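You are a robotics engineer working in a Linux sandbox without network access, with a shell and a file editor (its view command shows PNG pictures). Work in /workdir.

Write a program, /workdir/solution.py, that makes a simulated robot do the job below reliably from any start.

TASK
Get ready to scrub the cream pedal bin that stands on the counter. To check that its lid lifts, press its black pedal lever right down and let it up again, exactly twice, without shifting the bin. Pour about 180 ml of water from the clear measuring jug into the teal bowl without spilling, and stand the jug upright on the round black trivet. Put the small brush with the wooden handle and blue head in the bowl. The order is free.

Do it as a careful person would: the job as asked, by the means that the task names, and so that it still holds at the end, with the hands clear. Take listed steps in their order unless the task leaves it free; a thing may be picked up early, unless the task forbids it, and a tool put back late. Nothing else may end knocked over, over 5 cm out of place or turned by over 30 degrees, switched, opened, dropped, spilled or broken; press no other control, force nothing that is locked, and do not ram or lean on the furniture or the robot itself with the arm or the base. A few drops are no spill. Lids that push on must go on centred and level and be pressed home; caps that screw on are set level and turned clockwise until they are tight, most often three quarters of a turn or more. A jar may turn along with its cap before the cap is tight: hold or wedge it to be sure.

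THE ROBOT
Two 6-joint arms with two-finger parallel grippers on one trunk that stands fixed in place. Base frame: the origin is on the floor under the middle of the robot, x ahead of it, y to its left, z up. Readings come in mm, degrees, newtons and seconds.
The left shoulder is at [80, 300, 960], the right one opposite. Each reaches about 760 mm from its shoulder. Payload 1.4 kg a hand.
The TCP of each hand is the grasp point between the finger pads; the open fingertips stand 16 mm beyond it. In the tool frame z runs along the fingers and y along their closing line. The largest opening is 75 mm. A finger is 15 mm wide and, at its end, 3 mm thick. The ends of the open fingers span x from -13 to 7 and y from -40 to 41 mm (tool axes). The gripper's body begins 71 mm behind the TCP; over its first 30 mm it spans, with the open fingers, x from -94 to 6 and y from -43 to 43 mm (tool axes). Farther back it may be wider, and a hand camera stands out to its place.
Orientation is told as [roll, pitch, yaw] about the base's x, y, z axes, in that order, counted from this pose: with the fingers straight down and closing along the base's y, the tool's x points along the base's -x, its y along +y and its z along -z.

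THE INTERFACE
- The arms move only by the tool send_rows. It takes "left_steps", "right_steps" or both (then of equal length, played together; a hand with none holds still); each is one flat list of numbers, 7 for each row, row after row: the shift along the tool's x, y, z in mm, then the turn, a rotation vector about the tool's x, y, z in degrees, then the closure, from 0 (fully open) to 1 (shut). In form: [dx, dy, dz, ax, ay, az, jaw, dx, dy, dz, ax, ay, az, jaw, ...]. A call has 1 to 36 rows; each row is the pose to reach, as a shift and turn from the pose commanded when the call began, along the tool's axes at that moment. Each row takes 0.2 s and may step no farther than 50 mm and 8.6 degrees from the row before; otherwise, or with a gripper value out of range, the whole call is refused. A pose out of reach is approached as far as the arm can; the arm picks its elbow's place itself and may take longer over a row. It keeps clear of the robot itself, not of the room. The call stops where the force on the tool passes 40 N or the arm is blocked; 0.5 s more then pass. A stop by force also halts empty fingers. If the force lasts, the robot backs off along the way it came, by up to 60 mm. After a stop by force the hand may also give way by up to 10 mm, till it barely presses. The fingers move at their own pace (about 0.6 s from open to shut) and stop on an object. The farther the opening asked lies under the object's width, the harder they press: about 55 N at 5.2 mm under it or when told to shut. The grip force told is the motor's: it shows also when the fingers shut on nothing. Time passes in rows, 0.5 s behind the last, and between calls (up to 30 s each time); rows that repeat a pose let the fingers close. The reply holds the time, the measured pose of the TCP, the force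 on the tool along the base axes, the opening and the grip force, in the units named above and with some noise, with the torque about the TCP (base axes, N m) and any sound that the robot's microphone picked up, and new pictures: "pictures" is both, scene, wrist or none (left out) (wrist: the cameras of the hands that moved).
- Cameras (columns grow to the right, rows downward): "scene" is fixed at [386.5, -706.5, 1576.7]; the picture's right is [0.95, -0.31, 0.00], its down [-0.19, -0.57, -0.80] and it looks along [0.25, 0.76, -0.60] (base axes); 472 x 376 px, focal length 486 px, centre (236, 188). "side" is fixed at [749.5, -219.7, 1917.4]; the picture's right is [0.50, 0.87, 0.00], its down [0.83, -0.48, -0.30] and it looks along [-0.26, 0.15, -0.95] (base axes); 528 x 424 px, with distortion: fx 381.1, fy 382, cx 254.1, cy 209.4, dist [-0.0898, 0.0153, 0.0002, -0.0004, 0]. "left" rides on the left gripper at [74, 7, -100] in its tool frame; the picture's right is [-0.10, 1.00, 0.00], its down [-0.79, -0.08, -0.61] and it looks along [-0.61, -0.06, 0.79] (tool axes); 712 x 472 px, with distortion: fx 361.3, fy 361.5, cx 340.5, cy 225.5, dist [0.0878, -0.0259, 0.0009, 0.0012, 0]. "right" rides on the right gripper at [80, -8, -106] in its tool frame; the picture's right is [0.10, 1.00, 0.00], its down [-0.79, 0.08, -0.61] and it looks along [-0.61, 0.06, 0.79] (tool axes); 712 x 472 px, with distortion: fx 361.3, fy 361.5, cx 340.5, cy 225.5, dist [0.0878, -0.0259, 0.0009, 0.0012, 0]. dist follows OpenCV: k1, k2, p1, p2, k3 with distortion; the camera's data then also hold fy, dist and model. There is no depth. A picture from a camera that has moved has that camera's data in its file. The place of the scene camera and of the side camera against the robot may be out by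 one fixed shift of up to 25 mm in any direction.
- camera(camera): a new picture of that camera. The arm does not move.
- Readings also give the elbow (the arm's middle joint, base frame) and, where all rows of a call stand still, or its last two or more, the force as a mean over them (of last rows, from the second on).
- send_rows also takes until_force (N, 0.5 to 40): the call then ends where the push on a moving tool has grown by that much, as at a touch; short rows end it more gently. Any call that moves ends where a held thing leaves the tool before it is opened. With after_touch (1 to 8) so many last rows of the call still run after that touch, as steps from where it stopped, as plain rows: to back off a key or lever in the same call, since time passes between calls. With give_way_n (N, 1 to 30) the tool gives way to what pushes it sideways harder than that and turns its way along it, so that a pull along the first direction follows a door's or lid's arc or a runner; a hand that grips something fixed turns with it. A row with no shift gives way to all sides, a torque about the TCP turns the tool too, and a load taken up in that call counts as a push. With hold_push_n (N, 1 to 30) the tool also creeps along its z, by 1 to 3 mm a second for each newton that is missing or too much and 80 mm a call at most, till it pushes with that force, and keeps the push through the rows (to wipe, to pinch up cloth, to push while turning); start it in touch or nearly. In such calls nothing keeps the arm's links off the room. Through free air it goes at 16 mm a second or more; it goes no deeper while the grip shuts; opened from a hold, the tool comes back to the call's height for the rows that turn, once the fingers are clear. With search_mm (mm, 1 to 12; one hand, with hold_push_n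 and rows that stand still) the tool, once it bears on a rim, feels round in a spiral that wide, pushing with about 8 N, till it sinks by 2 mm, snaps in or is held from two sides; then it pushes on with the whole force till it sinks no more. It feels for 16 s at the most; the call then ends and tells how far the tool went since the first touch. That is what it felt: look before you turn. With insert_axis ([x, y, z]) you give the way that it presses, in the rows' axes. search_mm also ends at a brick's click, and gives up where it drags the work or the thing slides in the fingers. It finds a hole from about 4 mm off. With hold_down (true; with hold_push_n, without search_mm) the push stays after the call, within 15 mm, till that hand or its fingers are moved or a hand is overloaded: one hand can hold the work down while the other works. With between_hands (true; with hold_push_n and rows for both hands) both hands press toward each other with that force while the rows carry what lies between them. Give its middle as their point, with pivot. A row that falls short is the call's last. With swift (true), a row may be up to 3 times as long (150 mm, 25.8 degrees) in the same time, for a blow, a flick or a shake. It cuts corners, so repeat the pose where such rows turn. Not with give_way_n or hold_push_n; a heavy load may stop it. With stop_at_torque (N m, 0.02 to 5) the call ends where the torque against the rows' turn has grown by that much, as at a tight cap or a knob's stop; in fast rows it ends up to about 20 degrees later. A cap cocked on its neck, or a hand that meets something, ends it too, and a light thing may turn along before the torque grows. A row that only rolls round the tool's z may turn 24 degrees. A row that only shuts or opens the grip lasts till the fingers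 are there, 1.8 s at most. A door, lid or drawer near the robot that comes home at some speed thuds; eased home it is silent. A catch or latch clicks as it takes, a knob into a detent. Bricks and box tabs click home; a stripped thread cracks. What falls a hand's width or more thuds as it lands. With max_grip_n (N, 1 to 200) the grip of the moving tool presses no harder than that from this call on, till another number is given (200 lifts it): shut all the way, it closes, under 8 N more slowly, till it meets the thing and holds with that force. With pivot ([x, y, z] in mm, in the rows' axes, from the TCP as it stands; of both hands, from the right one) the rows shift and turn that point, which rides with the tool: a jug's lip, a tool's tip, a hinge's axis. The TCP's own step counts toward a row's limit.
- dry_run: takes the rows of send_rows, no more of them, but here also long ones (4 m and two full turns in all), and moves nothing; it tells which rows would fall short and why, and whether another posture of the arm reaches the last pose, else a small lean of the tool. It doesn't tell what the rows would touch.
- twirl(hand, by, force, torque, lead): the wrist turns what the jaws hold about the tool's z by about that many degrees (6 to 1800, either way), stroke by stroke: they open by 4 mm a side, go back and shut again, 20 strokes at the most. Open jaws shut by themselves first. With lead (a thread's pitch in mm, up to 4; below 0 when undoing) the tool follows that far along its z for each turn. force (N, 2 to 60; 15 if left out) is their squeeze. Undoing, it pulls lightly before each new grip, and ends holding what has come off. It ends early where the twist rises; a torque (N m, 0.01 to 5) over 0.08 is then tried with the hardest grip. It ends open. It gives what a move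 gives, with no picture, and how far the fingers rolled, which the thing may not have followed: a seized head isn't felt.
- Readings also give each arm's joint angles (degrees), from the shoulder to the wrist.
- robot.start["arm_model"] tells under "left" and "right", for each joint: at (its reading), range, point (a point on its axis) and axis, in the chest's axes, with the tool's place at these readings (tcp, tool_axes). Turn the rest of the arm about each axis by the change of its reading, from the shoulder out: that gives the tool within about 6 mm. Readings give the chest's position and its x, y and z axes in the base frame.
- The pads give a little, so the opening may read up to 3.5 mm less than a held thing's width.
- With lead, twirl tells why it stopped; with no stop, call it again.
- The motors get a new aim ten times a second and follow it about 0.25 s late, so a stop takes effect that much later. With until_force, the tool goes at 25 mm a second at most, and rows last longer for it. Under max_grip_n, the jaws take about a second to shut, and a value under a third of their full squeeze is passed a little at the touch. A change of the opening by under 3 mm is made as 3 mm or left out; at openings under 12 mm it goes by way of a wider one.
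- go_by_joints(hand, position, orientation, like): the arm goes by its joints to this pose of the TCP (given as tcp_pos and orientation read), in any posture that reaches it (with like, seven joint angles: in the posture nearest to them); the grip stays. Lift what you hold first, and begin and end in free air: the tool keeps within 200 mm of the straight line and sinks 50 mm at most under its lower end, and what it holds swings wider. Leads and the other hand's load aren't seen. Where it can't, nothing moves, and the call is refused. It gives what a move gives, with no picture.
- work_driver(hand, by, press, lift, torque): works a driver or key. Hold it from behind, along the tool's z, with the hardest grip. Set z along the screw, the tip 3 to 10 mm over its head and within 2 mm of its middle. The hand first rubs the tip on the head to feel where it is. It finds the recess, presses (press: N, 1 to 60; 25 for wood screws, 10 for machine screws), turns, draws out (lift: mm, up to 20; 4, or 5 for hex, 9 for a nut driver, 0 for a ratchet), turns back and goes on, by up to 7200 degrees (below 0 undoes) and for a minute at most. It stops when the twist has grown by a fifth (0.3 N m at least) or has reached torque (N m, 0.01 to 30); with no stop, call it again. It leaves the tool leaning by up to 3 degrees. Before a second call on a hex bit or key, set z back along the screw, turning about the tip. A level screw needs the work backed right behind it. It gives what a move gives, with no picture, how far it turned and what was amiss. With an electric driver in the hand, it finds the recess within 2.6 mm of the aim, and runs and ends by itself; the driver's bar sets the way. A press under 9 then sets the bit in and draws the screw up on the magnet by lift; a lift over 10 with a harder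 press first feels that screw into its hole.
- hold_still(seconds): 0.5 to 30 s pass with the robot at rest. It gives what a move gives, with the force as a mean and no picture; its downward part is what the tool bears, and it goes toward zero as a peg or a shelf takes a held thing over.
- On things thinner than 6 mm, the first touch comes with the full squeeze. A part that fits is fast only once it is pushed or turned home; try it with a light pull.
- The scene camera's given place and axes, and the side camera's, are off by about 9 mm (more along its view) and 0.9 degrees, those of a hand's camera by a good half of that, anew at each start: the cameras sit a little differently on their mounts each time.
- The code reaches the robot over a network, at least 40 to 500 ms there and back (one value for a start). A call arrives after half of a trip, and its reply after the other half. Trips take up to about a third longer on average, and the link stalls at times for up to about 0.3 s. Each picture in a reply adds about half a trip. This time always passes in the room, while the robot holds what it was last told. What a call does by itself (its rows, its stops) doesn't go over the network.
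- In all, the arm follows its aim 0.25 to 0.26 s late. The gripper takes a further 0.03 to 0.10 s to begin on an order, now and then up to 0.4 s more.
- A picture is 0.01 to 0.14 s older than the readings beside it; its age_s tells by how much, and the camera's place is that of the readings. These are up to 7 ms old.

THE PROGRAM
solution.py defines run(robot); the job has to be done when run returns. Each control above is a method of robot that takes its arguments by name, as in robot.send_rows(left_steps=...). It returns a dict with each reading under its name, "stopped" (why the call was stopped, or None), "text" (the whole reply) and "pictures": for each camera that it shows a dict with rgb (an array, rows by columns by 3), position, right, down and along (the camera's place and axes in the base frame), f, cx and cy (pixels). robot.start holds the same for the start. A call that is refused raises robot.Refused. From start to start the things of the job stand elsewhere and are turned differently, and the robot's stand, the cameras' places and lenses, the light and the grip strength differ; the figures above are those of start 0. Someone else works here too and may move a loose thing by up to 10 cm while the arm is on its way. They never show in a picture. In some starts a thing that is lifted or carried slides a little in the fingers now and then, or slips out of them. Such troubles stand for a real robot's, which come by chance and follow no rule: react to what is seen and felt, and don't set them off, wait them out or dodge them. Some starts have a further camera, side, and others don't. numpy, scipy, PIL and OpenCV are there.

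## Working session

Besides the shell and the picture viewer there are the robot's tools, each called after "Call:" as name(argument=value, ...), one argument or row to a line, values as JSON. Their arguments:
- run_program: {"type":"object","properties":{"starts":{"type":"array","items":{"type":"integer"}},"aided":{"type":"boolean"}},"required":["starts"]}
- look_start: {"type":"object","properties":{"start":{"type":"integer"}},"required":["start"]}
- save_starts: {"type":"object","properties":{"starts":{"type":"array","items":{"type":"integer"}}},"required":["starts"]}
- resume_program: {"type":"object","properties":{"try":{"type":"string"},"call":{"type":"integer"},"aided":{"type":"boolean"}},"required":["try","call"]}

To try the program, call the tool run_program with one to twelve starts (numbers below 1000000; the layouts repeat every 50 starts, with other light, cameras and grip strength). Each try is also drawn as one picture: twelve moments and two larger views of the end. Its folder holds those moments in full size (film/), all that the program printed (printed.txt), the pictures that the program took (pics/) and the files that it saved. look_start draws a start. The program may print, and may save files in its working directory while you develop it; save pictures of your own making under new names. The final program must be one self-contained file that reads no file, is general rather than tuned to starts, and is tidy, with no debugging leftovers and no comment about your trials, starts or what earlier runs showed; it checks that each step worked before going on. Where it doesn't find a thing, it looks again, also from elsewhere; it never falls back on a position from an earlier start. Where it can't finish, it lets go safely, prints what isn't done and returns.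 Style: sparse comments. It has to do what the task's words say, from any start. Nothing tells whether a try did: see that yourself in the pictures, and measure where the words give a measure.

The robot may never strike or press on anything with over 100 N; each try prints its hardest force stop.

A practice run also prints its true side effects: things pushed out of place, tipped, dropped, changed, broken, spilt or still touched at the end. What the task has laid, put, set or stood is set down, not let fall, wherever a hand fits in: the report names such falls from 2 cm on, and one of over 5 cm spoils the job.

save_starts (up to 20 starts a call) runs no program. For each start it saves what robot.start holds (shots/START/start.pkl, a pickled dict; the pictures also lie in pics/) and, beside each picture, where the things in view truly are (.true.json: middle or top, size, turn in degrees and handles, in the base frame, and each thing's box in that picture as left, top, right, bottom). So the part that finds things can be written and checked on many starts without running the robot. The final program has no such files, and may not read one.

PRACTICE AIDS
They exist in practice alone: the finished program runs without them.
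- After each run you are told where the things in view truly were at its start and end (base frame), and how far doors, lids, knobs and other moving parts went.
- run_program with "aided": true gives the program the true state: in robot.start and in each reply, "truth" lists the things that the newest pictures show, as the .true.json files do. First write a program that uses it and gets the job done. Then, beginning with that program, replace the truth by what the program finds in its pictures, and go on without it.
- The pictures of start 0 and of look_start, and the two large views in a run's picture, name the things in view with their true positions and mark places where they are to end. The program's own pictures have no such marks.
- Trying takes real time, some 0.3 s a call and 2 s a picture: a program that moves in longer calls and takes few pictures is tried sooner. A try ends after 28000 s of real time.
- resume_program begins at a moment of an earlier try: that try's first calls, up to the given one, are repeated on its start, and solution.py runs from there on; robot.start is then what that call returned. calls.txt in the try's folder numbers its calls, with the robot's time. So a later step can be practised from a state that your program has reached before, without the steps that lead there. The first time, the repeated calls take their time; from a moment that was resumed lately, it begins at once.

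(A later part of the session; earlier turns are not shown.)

View /workdir/view/s742.png

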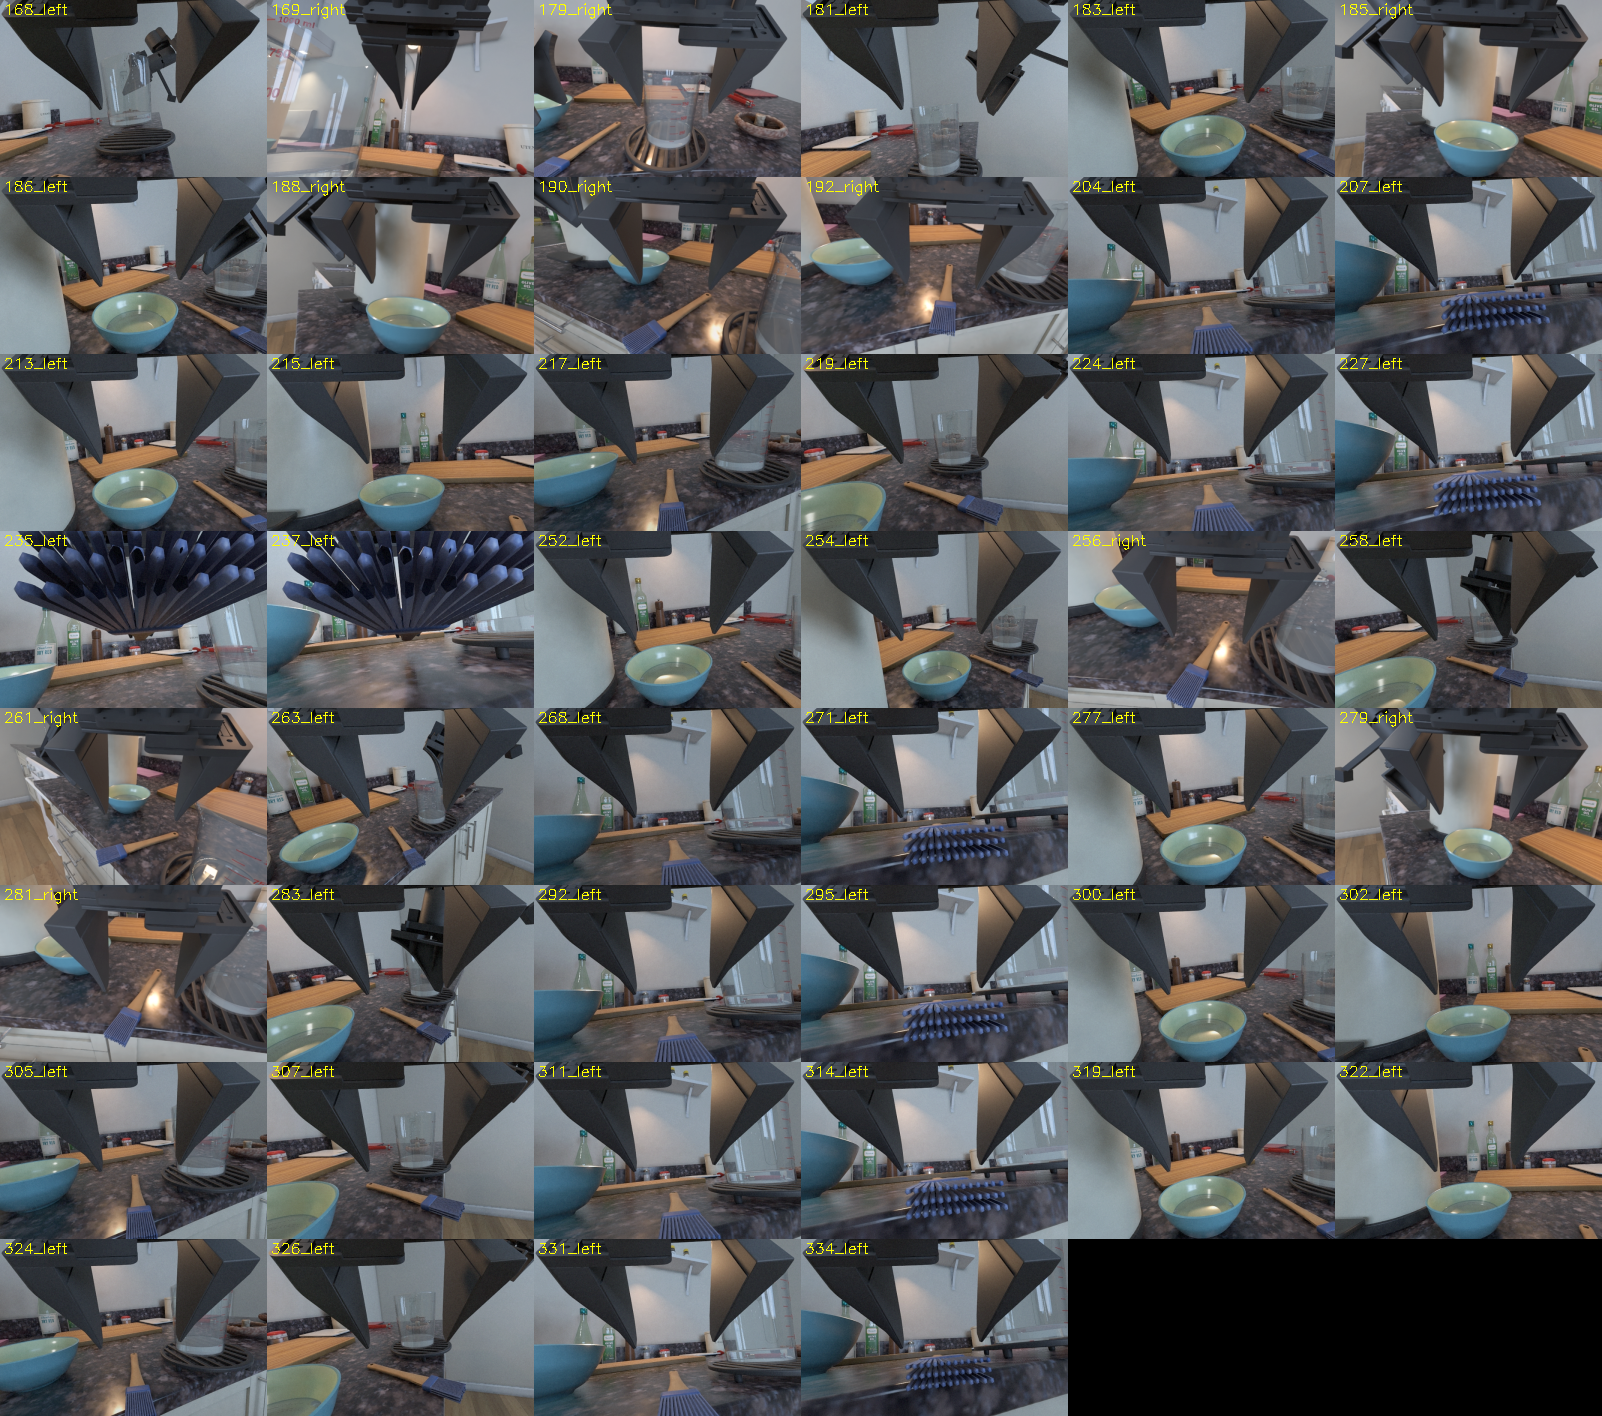

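```bash
cd /workdir && cat dev/parts/0_head.py dev/parts/3_arm.py
```

```text
"""Try the bin's pedal twice, pour 180 ml into the bowl, stand the jug on the trivet
and lay the brush in the bowl.

Lengths are in mm and angles in degrees; poses are 4x4 matrices in the base frame.
"""
from contextlib import suppress
from functools import cached_property, lru_cache

import cv2
import numpy as np
from numpy.linalg import inv, norm
from scipy.spatial.distance import cdist
from scipy.spatial.transform import Rotation

COUNTER = 915.0
POUR_ML = 180.0
X, Y, Z = np.eye(3)


class Trouble(Exception):
    """A step has not worked."""


class NoVantage(Trouble):
    """No free hand can get to a view of a thing."""


# ---------------------------------------------------------------- geometry

def sin(degrees):
    return np.sin(np.radians(degrees))


def cos(degrees):
    return np.cos(np.radians(degrees))


def heading(v):
    return np.degrees(np.arctan2(v[..., 1], v[..., 0]))


def wrap(degrees):
    return (degrees + 180) % 360 - 180


def unit(v):
    return v / (norm(v, axis=-1, keepdims=True) + 1e-9)


def vec(*parts):
    return np.stack(np.broadcast_arrays(*parts), -1).astype(float)


def grid(*axes):
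    return vec(*np.meshgrid(*axes, indexing="ij")).reshape(-1, len(axes))


def pose(shift=(0, 0, 0), turn=(0, 0, 0)):
    """Poses from shifts and rotation vectors."""
    shift, turn = np.broadcast_arrays(np.asarray(shift, float), np.radians(turn))
    T = np.zeros(shift.shape[:-1] + (4, 4))
    T[..., :3, :3] = Rotation.from_rotvec(turn.reshape(-1, 3).copy()).as_matrix().reshape(shift.shape + (3,))
    T[..., :3, 3] = shift
    T[..., 3, 3] = 1
    return T


def turn_of(T):
    return Rotation.from_matrix(T[..., :3, :3]).as_rotvec(degrees=True)


def tilt_of(T):
    return np.degrees(np.arccos(np.clip(T[..., 2, 2], -1, 1)))


def turned(axis, degrees):
    return pose(turn=np.multiply.outer(degrees, axis))


def standing(x, y, yaw=0.0, z=COUNTER):
    return pose(vec(x, y, z), vec(0, 0, yaw))


def carry(T, points):
    """Points given in the frames T, in the frame that T is given in."""
    points = np.asarray(points, float)
    if points.ndim == 1:
        return T[..., :3, :3] @ points + T[..., :3, 3]
    return points @ np.swapaxes(T[..., :3, :3], -1, -2) + T[..., None, :3, 3]


def tool(place, yaw, lean, roll=0.0):
    """A hand whose fingers lean from straight down toward the heading yaw."""
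    return pose(place, vec(0, 0, yaw)) @ turned(Y, 180.0 - lean) @ turned(Z, roll)


def within(A, B, mm, degrees):
    change = inv(A) @ B
    return (norm(change[..., :3, 3], axis=-1) < mm) & (norm(turn_of(change), axis=-1) < degrees)


def between(A, B, mm, degrees):
    """Even steps from A, which is left out, to B."""
    shift, turn = B[:3, 3] - A[:3, 3], turn_of(inv(A) @ B)
    count = int(max(1, np.ceil(norm(shift) / mm), np.ceil(norm(turn) / degrees)))
    share = np.arange(1, count + 1)[:, None] / count
    return pose(share * shift) @ A @ pose(turn=share * turn)


def through(poses, mm, degrees):
    return np.concatenate([between(A, B, mm, degrees) for A, B in zip(poses, poses[1:])])


def robust_fit(residuals, x, sigma, scales):
    """Least squares that shuts out ever smaller outliers, with a prior around zero."""
    for scale in scales:
        r = residuals(x)
        J = np.array([residuals(x + 1e-3 * step) - r for step in np.eye(len(x))]).T / 1e-3
        JW = J.T / (1 + (r / scale) ** 2) ** 2 / scale
        x = x - np.linalg.solve(JW @ J + np.diag(sigma ** -2.0), JW @ r + x / sigma ** 2)
    return x


def climb(score, x, spread, rounds=14, count=120):
    """The best parameters near x and their score; score takes many sets at once."""
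    random = np.random.default_rng(0)
    best = mean = np.array(x, float)
    cover = np.diag(np.square(spread, dtype=float))
    for _ in range(rounds):
        guesses = np.vstack([best, mean, random.multivariate_normal(mean, cover, count)])
        scores = score(guesses)
        elite = guesses[np.argsort(-scores)[:count // 8]]
        cover = 0.3 * cover + 0.7 * (elite - mean).T @ (elite - mean) / len(elite)
        best, mean = elite[0], elite.mean(0)
    return best, scores.max()


def peaks(score, guesses, count, apart):
    """The best of the guesses, no two of them nearer than apart in all parameters."""
    scores = np.concatenate([score(part) for part in np.array_split(guesses, len(guesses) // 500 + 1)])
    found = []
    while len(found) < count and np.isfinite(scores).any():
        found.append(guesses[scores.argmax()])
        scores[(abs(guesses - found[-1]) < apart).all(1)] = -np.inf
    return found


# -------------------------------------------------------------- kinematics

BASES = {"left": vec(60, 300, 960), "right": vec(60, -300, 960)}
SHOULDER, UPPER_ARM, FOREARM, WRIST = 20.0, 264.0, 252.2, 74.0
TCP = vec(43.8, 0, 166.4)
CHAIN = ((0 * Z, Z), (SHOULDER * X, Y), (UPPER_ARM * Z, Y), (FOREARM * Z, Y), (WRIST * Z, -X), (0 * Z, Z))
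LOWEST = vec(-100, -70, 18, -70, -83, -109)
HIGHEST = vec(100, 114, 158, 97, 83, 109)
STIFFNESS = vec(80, 80, 80, 10, 10, 10) * 1000 * np.pi / 180  # N mm per degree
FRICTION = vec(0.15, 0.45, 0.35, 0.25, 0.1, 0.2)  # degrees by which a joint trails its command


def links(base, q):
    """The frames of the six joints and of the tool."""
    T, frames = pose(base), []
    for (shift, axis), angle in zip(CHAIN, np.moveaxis(q, -1, 0)):
        T = T @ pose(shift, np.multiply.outer(angle, axis))
        frames.append(T)
    return frames + [T @ pose(TCP)]


def forward(base, q):
    return links(base, q)[-1]


def inverse(base, T):
    """Joint angles for tool poses; beyond reach the elbow's angle is zero."""
    x, z = T[..., :3, 0], T[..., :3, 2]
    wrist = carry(T, -TCP) - base
    swing = heading(wrist)
    out, across = vec(cos(swing), sin(swing), 0), vec(-sin(swing), cos(swing), 0)
    pitch = heading(vec(z[..., 2], (z * out).sum(-1))) % 360
    side = np.degrees(np.arcsin(np.clip((z * across).sum(-1), -1, 1)))
    hinge = cos(pitch)[..., None] * out - sin(pitch)[..., None] * Z
    roll = heading(vec((hinge * x).sum(-1), (np.cross(hinge, x) * z).sum(-1)))
    span = vec(wrist[..., 2] - WRIST * cos(pitch), (wrist * out).sum(-1) - WRIST * sin(pitch) - SHOULDER)
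    bend = ((span ** 2).sum(-1) - UPPER_ARM ** 2 - FOREARM ** 2) / (2 * UPPER_ARM * FOREARM)
    elbow = np.degrees(np.arccos(np.clip(bend, -1, 1)))
    shoulder = heading(span) - heading(vec(UPPER_ARM + FOREARM * cos(elbow), FOREARM * sin(elbow)))
    return vec(swing, shoulder, elbow, pitch - shoulder - elbow, side, roll)


def joint_room(q):
    return np.minimum(q - LOWEST, HIGHEST - q).min(-1)


def give(base, q, load):
    """How far the soft joints yield; load tells a force and where it acts from the tool's pose."""
    *joints, T = links(base, q)
    force, at = load(T)
    levers = [np.cross(J[..., :3, :3] @ axis, at - J[..., :3, 3]) for J, (_, axis) in zip(joints, CHAIN)]
    return vec(*((lever * force).sum(-1) for lever in levers)) / STIFFNESS


def droop(q):
    """What the hand's own weight adds to the joints' angles, unseen by the motors."""
    return vec(0, 1.7, -1.4, 0.9, 0.3, 0) * give(0 * Z, q, lambda T: (-Z, carry(T, (-44, 0, -110))))


def read_pose(reply, hand):
    turn = Rotation.from_euler("xyz", reply[hand + "_orientation"], degrees=True).as_rotvec(degrees=True)
    return pose(reply[hand + "_tcp_pos"], turn) @ turned(Y, 180.0)


# -------------------------------------------------------------------- arms

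OPEN = 75.0
JOINT_DOUBT = vec(0.6, 0.6, 0.6, 2.0, 2.0, 4.0)
BASE_DOUBT = vec(4, 4, 2)
PLAY = vec(0.2, 0.12, 0.12, 0.2, 0.2, 0.3)

# Balls (x, y, z, radius) that cover a shut finger and the rest of the hand, in the tool frame.
FINGER_BALLS = np.array([(0, 1, 11, 6), (-5, 0, -4, 11), (-14, 0, -24, 18), (-11, 7, -54, 20), (-1, 15, -60, 13),
                         (-40, 6, -50, 20), (-72, 6, -58, 20)], float)
HAND_BALLS = np.vstack([balls(grid((-22, -66), (-16, 16), -88), 29), balls(grid((-4, -84), (-33, 33), -80), 14),
                        (-44, 0, -128, 38), (-44, 0, -166, 40),
                        (88, 0, -121, 19), (55, 0, -127, 15), (20, 0, -131, 18)])
# The wrist and its jutting motor, in the frame of the fourth joint.
WRIST_BALLS = np.array([(0, 0, 0, 42), (0, 0, 40, 42), (-50, 0, 35, 36), (-72, 0, 70, 44)], float)
FINGERTIP = vec(5.5, 0, 16.3)


class Arm:
    """One arm, steered by its true joint angles: its sag and friction are allowed for."""

    def __init__(self, robot, hand):
        self.robot, self.hand = robot, hand
        self.side = 1 if hand == "left" else -1
        self.base, self.offset = BASES[hand], np.zeros(6)
        self.trim, self.sense = np.zeros(6), np.zeros(6)
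        self.opening, self.rest = OPEN, COUNTER
        self.held = self.hold = self.first_hold = self.release = self.blank = None
        self.way_out = []
        self.read(robot.start)
        self.sent, self.aim = self.reading, self.q
        self.mount = self.given_mount = inv(self.reading) @ View(robot.start["pictures"][hand]).T

    def read(self, reply):
        self.reading = read_pose(reply, self.hand)
        self.width, self.posture = reply[self.hand + "_width"], list(reply[self.hand + "_joint angles"])

    @property
    def joints(self):
        motors = inverse(BASES[self.hand], self.reading)
        return motors + droop(motors)

    @property
    def q(self):
        return self.joints + self.offset

    @property
    def T(self):
        return forward(self.base, self.q)

    @property
    def goal(self):
        return forward(self.base, self.aim)

    def solve(self, T):
        return inverse(self.base, T)

    def balls(self, q, opening=OPEN):
        _, upper, fore, wrist, _, _, T = links(self.base, q)
        finger = FINGER_BALLS + vec(0, (self.width if self.held else opening) / 2, 0, 0)
        parts = [(T, finger), (T, finger * vec(1, -1, 1, 1)), (T, HAND_BALLS), (wrist, WRIST_BALLS),
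                 (fore, balls(grid(-30, 0, (10, 70, 130, 190)), 50)), (upper, balls(grid(0, 0, (140, 200)), 40))]
        if self.held:
            parts.append((T @ self.hold, self.held.skin))
        return np.concatenate([carry_balls(*part) for part in parts], -2)

    def orders(self, q, push=0.0):
        """The joint angles to ask for in order to stand at q, with the held thing or pushing down."""
        def load(T):
            if not self.held:
                return np.multiply.outer(push, Z), carry(T, FINGERTIP)
            newtons, at = self.held.weight(T @ self.hold)
            aloft = np.clip(((T @ self.hold)[..., 2:3, 3] - self.rest) / 8, 0, 1)
            return -newtons * aloft * Z, at

        return q - self.offset - droop(q) - give(self.base, q, load)

    @property
    def friction(self):
        return FRICTION * (self.held.drag if self.held else 1)

    def play(self, way, push=0.0):
        """Go through these joint angles, a row each."""
        leads = []
        for q in way:
            self.sense = np.clip(self.sense + (q - self.aim) / 0.4, -1, 1)
            self.trim = self.trim * np.exp(-abs(q - self.aim).max() / 25)
            self.aim = q
            leads.append(self.trim + self.friction * self.sense)
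        poses = forward(BASES[self.hand], self.orders(way, push) + leads)
        if self.held and not within(poses, forward(self.base, way), 60, 11.5).all():
            # At the end of its rows, an arm that sags this far would count as blocked and give way.
            for T in poses[:-1]:
                if not within(self.sent, T, 6, 1.1):
                    self.go(T)
            self.go(poses[-1])
        else:
            self.send(*poses, poses[-1])
        if self.held and self.width < self.held.widths[0]:
            raise Trouble(f"the {self.held.name} slipped from the fingers")

    def send(self, *poses):
        poses = through([self.sent, *poses], 48, 8.3)
        for part in np.array_split(poses, -(-len(poses) // 36)):
            steps = inv(self.sent) @ part
            rows = np.c_[steps[:, :3, 3], turn_of(steps), np.full(len(part), 1 - self.opening / OPEN)]
            self.arrive(part[-1], self.robot.send_rows(**{self.hand + "_steps": rows.ravel().tolist()}))

    def go(self, T):
        try:
            self.arrive(T, self.by_joints(T))
        except self.robot.Refused:
            note("REFUSED")
            self.send(T)

    def by_joints(self, T):
        angles = Rotation.from_matrix((T @ turned(Y, 180.0))[:3, :3]).as_euler("xyz", degrees=True)
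        return self.robot.go_by_joints(hand=self.hand, position=T[:3, 3].tolist(), orientation=angles.tolist(),
                                       like=self.posture)

    def arrive(self, T, reply):
        self.read(reply)
        self.sent = T
        if reply["stopped"] or "out of reach" in reply["text"]:
            nearly_there = within(self.goal, self.T, 9, 3)
            self.resume()
            if reply["stopped"] or not nearly_there:
                raise Trouble(reply["stopped"] or f"the {self.hand} arm fell short")

    def resume(self):
        """A call that ends short leaves the ordered pose unknown, so order one outright."""
        self.sent, self.aim, self.trim = self.reading, self.q, np.zeros(6)
        loaded = self.held and self.width >= self.held.widths[0]
        T = forward(BASES[self.hand], self.orders(self.q)) if loaded else self.reading
        with suppress(self.robot.Refused):
            reply = self.by_joints(T)
            self.read(reply)
            self.sent = self.reading if reply["stopped"] else T

    def wait(self, seconds):
        self.read(self.robot.hold_still(seconds=seconds))

    def stay(self, rows=1):
        self.play(np.tile(self.aim, (rows, 1)))

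    def move(self, *poses, mm=25, degrees=5):
        """Go along straight lines."""
        way = self.solve(through([self.goal, *poses], mm, degrees))
        if joint_room(way[-1]) < -5:
            raise Trouble(f"the {self.hand} arm cannot reach far enough")
        self.play(way)

    def settle(self, mm=2.0, degrees=0.7):
        """Trim the orders until the arm stands where it is aimed."""
        for _ in range(7):
            if within(self.goal, self.T, mm, degrees):
                break
            lead = self.friction * self.sense + 0.8 * (self.aim - self.q)
            self.sense = np.clip(lead / self.friction, -1, 1)
            self.trim = np.clip(self.trim + lead - self.friction * self.sense, -2.5, 2.5)
            self.stay()
        if not within(self.goal, self.T, mm + 4, degrees + 1.5):
            touched_down = self.held and within(pose(12 * Z) @ self.goal, self.T, 15, 7)  # having slid unseen
            self.resume()
            if not touched_down:
                raise Trouble(f"the {self.hand} arm does not get to its aim")

    def grip(self, opening):
        self.opening = opening
        self.stay(5)

    def back_out(self):
        way, self.way_out = self.way_out, []
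        if way:
            self.move(*way, mm=9)

    def picture(self):
        view = View(self.robot.camera(camera=self.hand)["pictures"][self.hand])
        self.reading = view.T @ inv(self.given_mount)
        view.arm, view.joints, view.width = self, self.joints, self.width
        return view

    def adopt(self, view):
        """Give a picture of this arm its true mount, and leave the hand out of it."""
        view.T = forward(self.base, view.joints + self.offset) @ self.mount
        view.hide(PALM, self.mount)
        for side in (1, -1):
            view.hide((FINGER + view.width / 2 * Y) * vec(1, side, 1), self.mount)
        return view


def apartness(a, b):
    return norm(a.eye - b.eye) + 400 * norm(a.T[:3, 2] - b.T[:3, 2]) + 1e3 * (norm(a.eye - b.eye) < 12)


def calibrate(arms, views):
    """Correct the arms' readings and the views' poses by spots that the views share; gives the counter's edge."""
    which = np.array([arms.index(view.arm) for view in views])
    joints, mounts = np.array([v.joints for v in views]), np.array([v.arm.mount for v in views])
    bases = np.array([BASES[arm.hand] for arm in arms])
    apart = np.array([[apartness(a, b) for a in views] for b in views])
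    ties = Ties(views, sorted({(min(a, b), max(a, b)) for a in range(len(views)) for b in np.argsort(apart[a])[:5]}))
    if len(ties.rays) < 100:
        raise Trouble("the hands' cameras show too little to steer by")

    def cameras(x):
        errors, play = x[:18].reshape(2, 9)[which], x[18:].reshape(-1, 6)
        return forward(bases[which] + errors[:, 6:], joints + errors[:, :6] + play) @ mounts

    sigma = np.r_[np.tile(np.r_[JOINT_DOUBT, BASE_DOUBT], 2), np.tile(PLAY, len(views))]
    x = robust_fit(lambda x: ties.errors(cameras(x)), 0 * sigma, sigma, (60, 20, 6, 2, 1))
    for scales in ((20, 5, 2, 1), (2, 1, 1)):
        ahead = ties.find_counter(cameras(x))
        x = robust_fit(lambda x: ties.errors(cameras(x)), x, sigma, scales)
    if len(ahead) < 30:
        raise Trouble("the counter is not to be seen")
    for arm, base, errors in zip(arms, bases, x[:18].reshape(2, 9)):
        arm.aim = arm.aim + errors[:6] - arm.offset
        arm.offset, arm.base = errors[:6], base + errors[6:]
    for view, T in zip(views, cameras(x)):
        view.T = T
    note("calibrate", x[:9], x[9:18], len(ties.rays), ties.on_counter.sum())
    return np.percentile(ahead, 1) - 20


def relocate(view, known):
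    """Correct the pose of a new view, and its arm's offsets, by the known views; tell whether that worked."""
    arm = view.arm
    near = sorted(known, key=lambda other: apartness(view, other))[:5]
    ties = Ties([view] + near, [(0, k + 1) for k in range(len(near))])
    if len(ties.rays) < 50:
        note("relocate: few", len(ties.rays))
        return False

    def cameras(x):
        return np.array([forward(arm.base, view.joints + arm.offset + x) @ arm.mount] + [other.T for other in near])

    x = robust_fit(lambda x: ties.errors(cameras(x)), np.zeros(6), 1.5 * PLAY, (10, 4, 2, 1, 1))
    ties.find_counter(cameras(x), 3)
    x = robust_fit(lambda x: ties.errors(cameras(x)), x, 1.5 * PLAY, (2, 1, 1))
    note("relocate", arm.hand, x, len(ties.rays), ties.on_counter.sum(), np.median(abs(ties.errors(cameras(x)))), (cameras(x)[0] - view.T)[:3, 3])
    if np.median(abs(ties.errors(cameras(x)))) > 0.8 or abs(x / PLAY).max() > 8:
        return False
    view.T = cameras(x)[0]
    arm.offset = arm.offset + 0.7 * x
    return True
```

```bash
cd /workdir && cat dev/parts/2_shapes.py
```

```text
# ------------------------------------------------------------------ things

def ring(radius, height, count=48, start=0.0, span=360.0):
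    """A level circle or arc as an outline; the arguments may be arrays."""
    radius, height, start = (np.asarray(v)[..., None] for v in np.broadcast_arrays(radius, height, start))
    angles = start + span * (np.arange(count) + 0.5) / count
    return np.stack([vec(radius * cos(a), radius * sin(a), height) for a in (angles, angles + 0.1)])


def flanks(profile, eye):
    """The two sides of a round body, given by an outline of (radius, height), as seen from eye."""
    (r, z), (r2, z2) = np.moveaxis(profile, -1, 1)
    eye = eye[..., None, :]
    at_eye_level = r + (r2 - r) / (z2 - z) * (eye[..., 2] - z)
    half = np.degrees(np.arccos(np.clip(at_eye_level / norm(eye[..., :2], axis=-1), -1, 1)))
    return lines(*(np.stack([vec(r * cos(a), r * sin(a), z), vec(r2 * cos(a), r2 * sin(a), z2)])
                   for a in (heading(eye) + half, heading(eye) - half)))


def tube(core, radii, eye):
    """The two sides of a bar around the outline core, as seen from eye."""
    here, ahead = core
    out = radii * unit(radii * np.cross(ahead - here, here - eye[..., None, :]))
    return lines(np.stack([here + out, ahead + out]), np.stack([here - out, ahead - out]))


def lettering(text, left, right, middle, height):
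    """Points (across, up) on the strokes of a text that fills a box."""
    strokes = cv2.putText(np.zeros((20, 80), np.uint8), text, (2, 15), cv2.FONT_HERSHEY_SIMPLEX, 0.45, 1)
    row, column = np.nonzero(strokes)
    return vec(np.interp(column, (column.min(), column.max()), (left, right)),
               middle + height * np.interp(row, (row.min(), row.max()), (0.5, -0.5)))[::2]


def legibility(points, eye):
    """From 0 for print on a round wall that is seen edge on, up to 1."""
    facing = (unit(points * (1 - Z)) * unit(eye[..., None, :] - points)).sum(-1)
    return np.clip(5 * abs(facing) - 1.5, 0, 1)


def slide(change):
    """The part of a change in the tool frame that shut fingers allow."""
    return pose(change[:3, 3] * (1 - Y), turn_of(change) * Y)


def best_fit(fits):
    return max(fits, key=lambda fit: fit[1])


def balls(points, radius):
    return np.concatenate([points, np.full(points.shape[:-1] + (1,), radius)], -1)


def carry_balls(T, local):
    centres = carry(T, local[:, :3])
    return vec(*np.moveaxis(centres, -1, 0), local[:, 3])


class Thing:
    """Something with the pose T, its origin on the counter when it stands there.

    It is found by the edges and tints of its round body, then turned to fit its details and prints.
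    Its solids are upright cylinders (x, y, radius, height) that cover it. A good view
    shows its marks from about the distance and elevation that vantage gives.
    """
    turns = turned(Z, np.arange(0, 360, 4))
    doubt = vec(2, 2, 0.2, 0, 0, 1.5)
    enough = 0.24
    drag = 1.0  # how much holding it raises the joints' friction
    prints = []

    def __init__(self):
        self.T, self.views, self.floor = None, [], COUNTER
        self.lost = self.handled = False

    @property
    def place(self):
        return self.T[:3, 3]

    def shift(self, A, B):
        return norm(carry(A, self.marks) - carry(B, self.marks), axis=1).max()

    def details(self, eye):
        return []

    def tints(self, eye, detailed):
        return []

    def seat(self, grasp):
        """How it settles in the fingers of a hand with the pose grasp."""
        return pose()

    def evidence(self, views, T, blur, detailed=True):
        """The weighted support in the views for each part, where the thing has the poses T."""
        support = seen = 0
        for view in views:
            eye = carry(inv(T), view.eye)
            parts = [(view.follows, placed(T, outline), blur) for outline in self.body(eye)]
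            parts += [(view.resembles, carry(T, points), tint) for points, tint in self.tints(eye, detailed)]
            if detailed:
                parts += [(view.follows, placed(T, outline), blur) for outline in self.details(eye)]
                parts += [(view.printed, carry(T, points), legibility(points, eye), blur) for points in self.prints]
            fits, shown = zip(*(test(*arguments) for test, *arguments in parts))
            support = support + vec(*(part.mean(-1) for part in fits))
            seen = seen + vec(*(part.mean(-1) for part in shown))
        return self.weights[:len(parts)] * support / (seen + 0.1 * len(views))

    def refine(self, views, T, doubt=None, about=None):
        """The best pose near T and its score; doubt tells the likely shifts and turns in the frame about."""
        about, x = T if about is None else about, np.zeros(6)
        if doubt is None:
            doubt = self.doubt + vec(0, 0, 1, 0.7, 0.7, 0) * (tilt_of(T) > 0.01)

        def moved(x):
            return about @ pose(x[..., :3], x[..., 3:]) @ inv(about) @ T

        for blur in (2.0, 0.7):
            spread = blur * doubt + 1e-6
            x, score = climb(lambda y: self.evidence(views, moved(y), blur).mean(-1)
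                             - 0.0005 * (((y - x) / spread) ** 2).sum(1), x, spread, 9, 72)
        return moved(x), score

    def likeliest(self, views, poses, count, doubt=None):
        """The best few of many poses, refined and with their scores."""
        best = peaks(lambda k: self.evidence(views, poses[k[:, 0]], 2.0).mean(-1), np.c_[:len(poses)], count, 3)
        return [self.refine(views, poses[k], doubt) for k, in best]

    def search(self, views, places, leaning=False):
        """The best pose over the places (x, y) and its score; a leaning thing rests partly on another."""
        def resting(x):
            middle = self.marks[:, 2].mean() * Z
            return pose(x[..., :3] + middle, vec(x[..., 3], x[..., 4], 0)) @ pose(-middle)

        def body_fit(x):
            return self.evidence(views, resting(x), 3.0, False).mean(-1) - 0.002 * norm(x[:, 3:], axis=1)

        before = [] if self.T is None else [self.T]
        fits = [self.refine(views, T) for T in before]
        rests = grid(COUNTER + vec(3, 15), *[(-12, -6, 0, 6, 12)] * 2) if leaning else [(self.floor, 0, 0)]
        for start in peaks(body_fit, np.array([(*place, *rest) for place in places for rest in rests]), 3, 25):
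            spot = resting(climb(body_fit, start, (4, 4, *leaning * vec(4, 2, 2)), 5, 80 if leaning else 40)[0])
            fits += [self.refine(views, spot @ turned(Z, heading(T[:, 0]))) for T in before]
            fits += self.likeliest(views, spot @ self.turns, 1)
        fits += self.likeliest(views, best_fit(fits)[0] @ self.turns, 4)
        if len(views) == 1:
            return best_fit(fits)

        # Views disagree by some mm, which spoils a true fit more than a false one, so each also judges alone.
        fits = [fit for fit in fits if fit[1] > best_fit(fits)[1] - 0.07]
        if max(self.shift(T, fits[0][0]) for T, _ in fits) < 18:
            return best_fit(fits)
        return max(fits, key=lambda fit: sum(fit[1] / 4 + self.refine([view], fit[0])[1] for view in views))

    def in_hand(self, view, hand, first_hold, hold):
        """Its new hold if the view from the hand shows clearly that it has slid, else None."""
        grip = pose(inv(first_hold)[:3, 3])

        def slid(x):
            return hand @ first_hold @ grip @ pose(x[..., :3], x[..., 3:]) @ inv(grip)

        def fit(near):
            T, score = self.refine([view], near, vec(0.5, 0.2, 0.5, 0.4, 0.5, 0.2), hand)
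            return T, score - 0.03 * (norm(turn_of(inv(hand @ hold) @ T)) / self.slides[:, 3:].max()) ** 2

        slides = peaks(lambda x: self.evidence([view], slid(x), 2.5).mean(1), self.slides, 10, 2.5)
        fits = [fit(near) for near in (hand @ hold, *map(slid, slides))]
        unmoved = [score for T, score in fits if within(T @ grip, hand @ hold @ grip, 4, 3.5)]
        T, score = best_fit(fits)
        note("hold", self.name, T, score, max(unmoved, default=0), (inv(hand @ first_hold @ grip) @ T @ grip)[:3, 3], turn_of(inv(hand @ first_hold) @ T))
        if score < max([0.15, *unmoved]) + 0.05:
            return None
        return slide(inv(hand) @ T @ inv(first_hold)) @ first_hold


class Vessel(Thing):
    """Its inside has RADII and holds ML up to HEIGHTS."""

    def water(self, views):
        """The ml that it holds by its waterline, or None."""
        heights = np.arange(self.HEIGHTS[0] + 8, self.HEIGHTS[-1] - 12, 0.1)
        waterlines = ring(np.interp(heights, self.HEIGHTS, self.RADII), heights, 90)
        support, seen = 0 * heights, 0.1
        for view in views:
            T, score = self.refine([view], self.T, self.doubt / 2)
            if score > 0.8 * self.enough:
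                in_sight = self.in_sight(waterlines[0], carry(inv(T), view.eye))
                fit, shown = (np.array(view.follows(placed(T, waterlines), 0.7)) * in_sight).mean(2)
                support, seen = support + fit, seen + shown
        support = support / seen
        note("water", self.name, np.interp(heights[support.argmax()], self.HEIGHTS, self.ML), heights[support.argmax()], support.max(), support[abs(heights - heights[support.argmax()]) > 4].max(), np.max(seen))
        return np.interp(heights[support.argmax()], self.HEIGHTS, self.ML) if support.max() > 0.24 else None

    def in_sight(self, points, eye):
        return True


class Bowl(Vessel):
    name = "bowl"
    turns = turned(Z, [0])
    doubt = vec(2, 2, 0.5, 0, 0, 0)
    weights = vec(1, 1, 0.4, 0.4)
    solids = [(0, 0, 79, 67)]
    marks = np.r_[ring(77, 66, 8)[0], ring(45, 50, 6)[0]]
    vantage = (250, 36)
    OUTSIDE = line([(62.8, 28), (67.9, 36), (71.7, 44), (74.4, 52), (76.6, 59)])
    HEIGHTS = (8, 10, 14, 20, 28, 34, 44, 58, 66)
    RADII = (22, 31, 40, 49, 57.5, 62, 67.7, 72.7, 75.3)
    ML = (5, 15, 38, 80, 165, 238, 373, 590, 730)

    def body(self, eye):
        return [tube(ring(77.4, 65.5), 1.1, eye), flanks(self.OUTSIDE, eye)]

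    def tints(self, eye, detailed):
        return [(ring(74, 52, 7, heading(eye) - 60, 120)[0], (-0.53, 0.18, -0.4)),
                (ring(72, 56, 7, heading(eye) + 120, 120)[0], (-0.15, -0.13, 0))]

    def in_sight(self, points, eye):
        at_rim = points + (eye - points) * (66 - points[..., 2:]) / (eye[2] - points[..., 2:])
        return norm(at_rim[..., :2], axis=-1) < 71

    def gaps(self, cover):
        """How far balls lie from the overhanging wall."""
        x, y, z = np.moveaxis(cover[..., :3] - self.place, -1, 0)
        return np.hypot(x, y) - np.interp(z, (0, 12, 28, 44, 67), (35, 48, 63, 72, 79)) - cover[..., 3]


class Jug(Vessel):
    """Its x axis runs from the handle to the spout."""
    name = "jug"
    weights = vec(1.2, 1.2, 1.2, 1.4, 0.6, 2.6, -1.3)
    widths = (5, 14)
    drag = 1.5
    enough = 0.25
    slides = grid(0, np.arange(-7.5, 8, 1.5), np.arange(-27, 1, 1.2), np.arange(-9, 9.5, 1.5), 0, 0)
    LIP = vec(72, 0, 145)
    FOOTING = 70.0  # this far from the counter's edge, its whole base is over the counter
    solids = [(0, 0, 60, 145), (55, 0, 18, 145), (-72, 0, 13, 139), (-91, 0, 13, 139)]
    marks = np.r_[grid((-50, 0, 50), 0, (5, 40, 140)), grid(-96, 0, (35, 65, 95, 130))]
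    skin = balls(np.vstack([marks, LIP] + [ring(48 + z / 12, z, 16, -11.25)[0] for z in np.linspace(0, 145, 7)]), 1)
    vantage = (280, 20)
    OUTSIDE = line([(48.5, 6), (59.4, 138)], 8)
    BEND = [(-76 - 20 * sin(a), 0, 113 + 20 * cos(a)) for a in range(0, 91, 15)]
    HANDLE = line([(-61, 0, 133), *BEND, (-96, 0, 34)], 6)
    HANDLE_END = line([(4.8 * cos(a) - 96, 0, 34.5 - 4.5 * sin(a)) for a in range(20, 161, 20)], 1.5)
    # The red scale above the water, and the bare wall beside it, as (heading, height).
    SCALE = np.vstack([grid(np.linspace(69.5, 86.2, 9), (66.5, 94.5, 120.5)),
                       grid(np.linspace(69.5, 78.5, 5), (51.7, 80.8, 107.7)),
                       lettering("500", 89.9, 102.3, 66.5, 5.5), lettering("750", 89.9, 102.3, 94.5, 5.5),
                       lettering("1000", 91, 103.7, 120.5, 3.9), lettering("ml", 106.7, 111.7, 120.5, 3.9)])
    BARE = grid((55, 58, 61, 64, 116, 119, 122, 125), (65, 68, 93, 96, 119.5, 121.5))
    prints = [vec(*(48 + z / 12) * (cos(around), sin(around)), z) for around, z in (SCALE.T, BARE.T)]
    HEIGHTS, ML = vec(2, 36, 66.5, 94.5, 120.5, 145), np.arange(6) * 250
    RADII = 46.5 + HEIGHTS / 12
    INSIDE = np.array([p for p in grid(*[np.arange(-55, 60, 10)] * 2, np.arange(7, 145, 10))
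                       if norm(p[:2]) < 46.5 + p[2] / 12])

    def __init__(self):
        super().__init__()
        self.ml = None

    def body(self, eye):
        front = heading(eye)
        return [flanks(self.OUTSIDE, eye), ring(59.6, 144.8, 24, front), ring(47.7, 3, 12, front - 75, 150)]

    def details(self, eye):
        return [tube(self.HANDLE, vec(5, 10, 5), eye), self.HANDLE_END]

    def seat(self, grasp):
        """The squeeze turns the handle a little toward the hand, and the weight dips the spout."""
        handle, side = grasp[:3, 3] * (1 - Y), np.sign(grasp[1, 3])
        return pose(handle, (0, 1.75 + 0.45 * side, 1.2 + 2.4 * side)) @ pose(0.5 * X - 3 * side * Y - handle)

    def weight(self, T):
        """In newtons, with where it acts."""
        ml = np.minimum(self.ml, np.interp(tilt_of(T), TILTS, KEPT))[..., None]
        cells = carry(T, self.INSIDE)
        wet = 0.0098 * (cells[..., 2].argsort().argsort() < ml)[..., None]
        newtons = 1.5 + wet.sum(-2)
        return newtons, (1.5 * carry(T, (-6, 0, 65)) + (wet * cells).sum(-2)) / newtons


# The ml that stay in the jug at each tilt.
TILTS = (0, 40, 55, 63, 67, 70, 73, 76, 79, 82, 85, 90)
KEPT = (1200, 720, 405, 243, 177, 132, 95, 66, 41, 20, 5, 0)


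class Trivet(Thing):
    name = "trivet"
    turns = turned(Z, np.arange(0, 180, 4))
    weights = vec(4, -2.5, 0.8, 2.5, -2.5)  # the ring is single, and the bars end at it
    enough = 0.3
    TOP = COUNTER + 18
    solids = [(0, 0, 90, 18)]
    marks = np.r_[ring(84, 19, 10)[0], ring(35, 19, 4)[0]]
    vantage = (300, 36)
    BAR_ENDS = [lines(*(line([(side * max(r * r - y * y, 0) ** 0.5, y, 14.5) for r in radii], 11)
                        for y in range(-60, 61, 20) for side in (1, -1))) for radii in ((58, 77), (84, 104))]

    def shift(self, A, B):
        return norm((A - B)[:3, 3])

    def body(self, eye):
        return [tube(ring(84, 14.5, 24), 4.2, eye), lines(ring(68, 14.5, 24), ring(103, 14.5, 24))]

    def details(self, eye):
        return [tube(bars, 3.6, eye) for bars in self.BAR_ENDS]

    def tints(self, eye, detailed):
        return [(ring(84, 17, 12)[0], (0.12, -0.06, -1))]


class Brush(Thing):
    """Its origin lies in the head, and its x axis points away from the handle."""
    name = "brush"
    turns = np.concatenate([turned(Z, np.arange(0, 360, 3)) @ pose(shift * X) for shift in (-9, 0, 9, 18)])
    doubt = vec(2, 2, 0.2, 0, 0, 1.2)
    weights = vec(0.4, 0.4, 1, 1)
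    widths = (11, 23)
    slides = grid(0, 0, (-6, -3, 0), 0, np.arange(-3, 28, 1.5), 0)
    TIP, MIDDLE = vec(27, 0, 0), vec(-74, 0, 0)
    solids = [(x, 0, 22 if x > -40 else 14, 12) for x in range(-168, 20, 20)]
    marks = grid(np.linspace(-175, 20, 14), 0, 12)
    skin = balls(np.r_[grid(np.arange(-175, -30, 12), 0, 6), grid((-25, 0, 22), (-13, 13), 6)], 6)
    vantage = (250, 40)
    CORE = line([(x, side * y, 5.5) for side in (1, -1) for x, y in
                 [(-40, 6), (-75, 3.4), (-105, 2.8), (-140, 3.1), (-168, 4), (-171.7, 3), (-174.7, 1)][::side]], 5)
    HOLE_AND_NECK = lines(ring(3.9, 10.1, 10) - 168.8 * X,
                          line(vec(-30.5, (-10, -4, 4, 10), (9.7, 10.5, 10.5, 9.7)), 2))

    def body(self, eye):
        return []

    def details(self, eye):
        return [np.split(tube(self.CORE, 4.9, eye), 2, -2)[1], self.HOLE_AND_NECK]

    def tints(self, eye, detailed):
        blue, wood = (-0.05, 0.32, -0.9), (0.3, -0.36, -0.3)
        if not detailed:
            return [(ring(11, 9, 6)[0], blue)]
        return [(grid((-25, -10, 5, 20), (-12, 12), 9), blue), (grid(np.arange(-170, -30, 19), (-4, 4), 8), wood)]

    @staticmethod
    def rolled(degrees):
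        return pose(5.5 * Z, degrees * X) @ pose(-5.5 * Z)

    def seat(self, grasp):
        """However it lay rolled, it counts as level between the fingers."""
        return self.rolled(np.degrees(np.arctan(grasp[2, 1] / grasp[1, 1])))

    def weight(self, T):
        return 0.25, carry(T, self.MIDDLE)

    def search_bowl(self, views, bowl):
        """The best pose in which it rests in, on or against the bowl near where it was let go, and its score."""
        x, y = grid(np.arange(-160, 161, 8), np.arange(-75, 76, 6)).T
        along, dips = np.arange(-100, 101, 4), np.c_[-40:41]
        radii = np.hypot(x[:, None, None] + along * cos(dips), y[:, None, None])
        heights = (np.interp(radii, (*bowl.RADII, 79), (*bowl.HEIGHTS, 66), right=0) + along * sin(dips)).max(-1)
        rests = pose(vec(x, y, heights.min(1) + 2), dips[heights.argmin(1)] * Y) @ pose(-self.MIDDLE)
        poses = np.concatenate(standing(*bowl.place[:2], heading(self.T[:, 0]) + np.c_[-72:73:3]) @ rests)
        near = norm((carry(poses, self.MIDDLE) - carry(self.T, self.MIDDLE))[:, :2], axis=1) < 70
        return best_fit(self.likeliest(views, poses[near], 12, vec(2, 2, 2, 2, 1, 1)))


class Bin(Thing):
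    """Its x axis points away from the pedal."""
    name = "bin"
    turns = turned(Z, np.arange(-80, 81, 2))
    enough = 0.26
    doubt = vec(2, 2, 0.2, 0, 0, 0.7)
    weights = vec(1, 1, 0.4, 1)
    PEDAL = vec(-150, 0, 44)
    solids = [(0, 0, 130, 380)] + [(-150, y, 27, 44) for y in (-26, 0, 26)]
    marks = np.r_[grid((-170, -130), (-45, 0, 45), 44), ring(123, 30, 6, 110, 140)[0], grid(-40, (-118, 118), 90)]
    vantage = (330, 25)
    WALL = line([(122.3, 40), (122.3, 240)], 20)
    TREAD = line([(-160, 46.5, 42), (-139, 46.5, 42), (-131, 43, 42), (-127.5, 35, 42),
                  (-127.5, -35, 42), (-131, -43, 42), (-139, -46.5, 42), (-160, -46.5, 42)], 5)

    def body(self, eye):
        return [flanks(self.WALL, eye), ring(122.3, 26, 16, heading(eye) - 65, 130)]

    def details(self, eye):
        return [self.TREAD]

    def tints(self, eye, detailed):
        return [(ring(122.3, 65, 8, heading(eye) - 60, 120)[0], (-0.05, -0.02, 0))]
```

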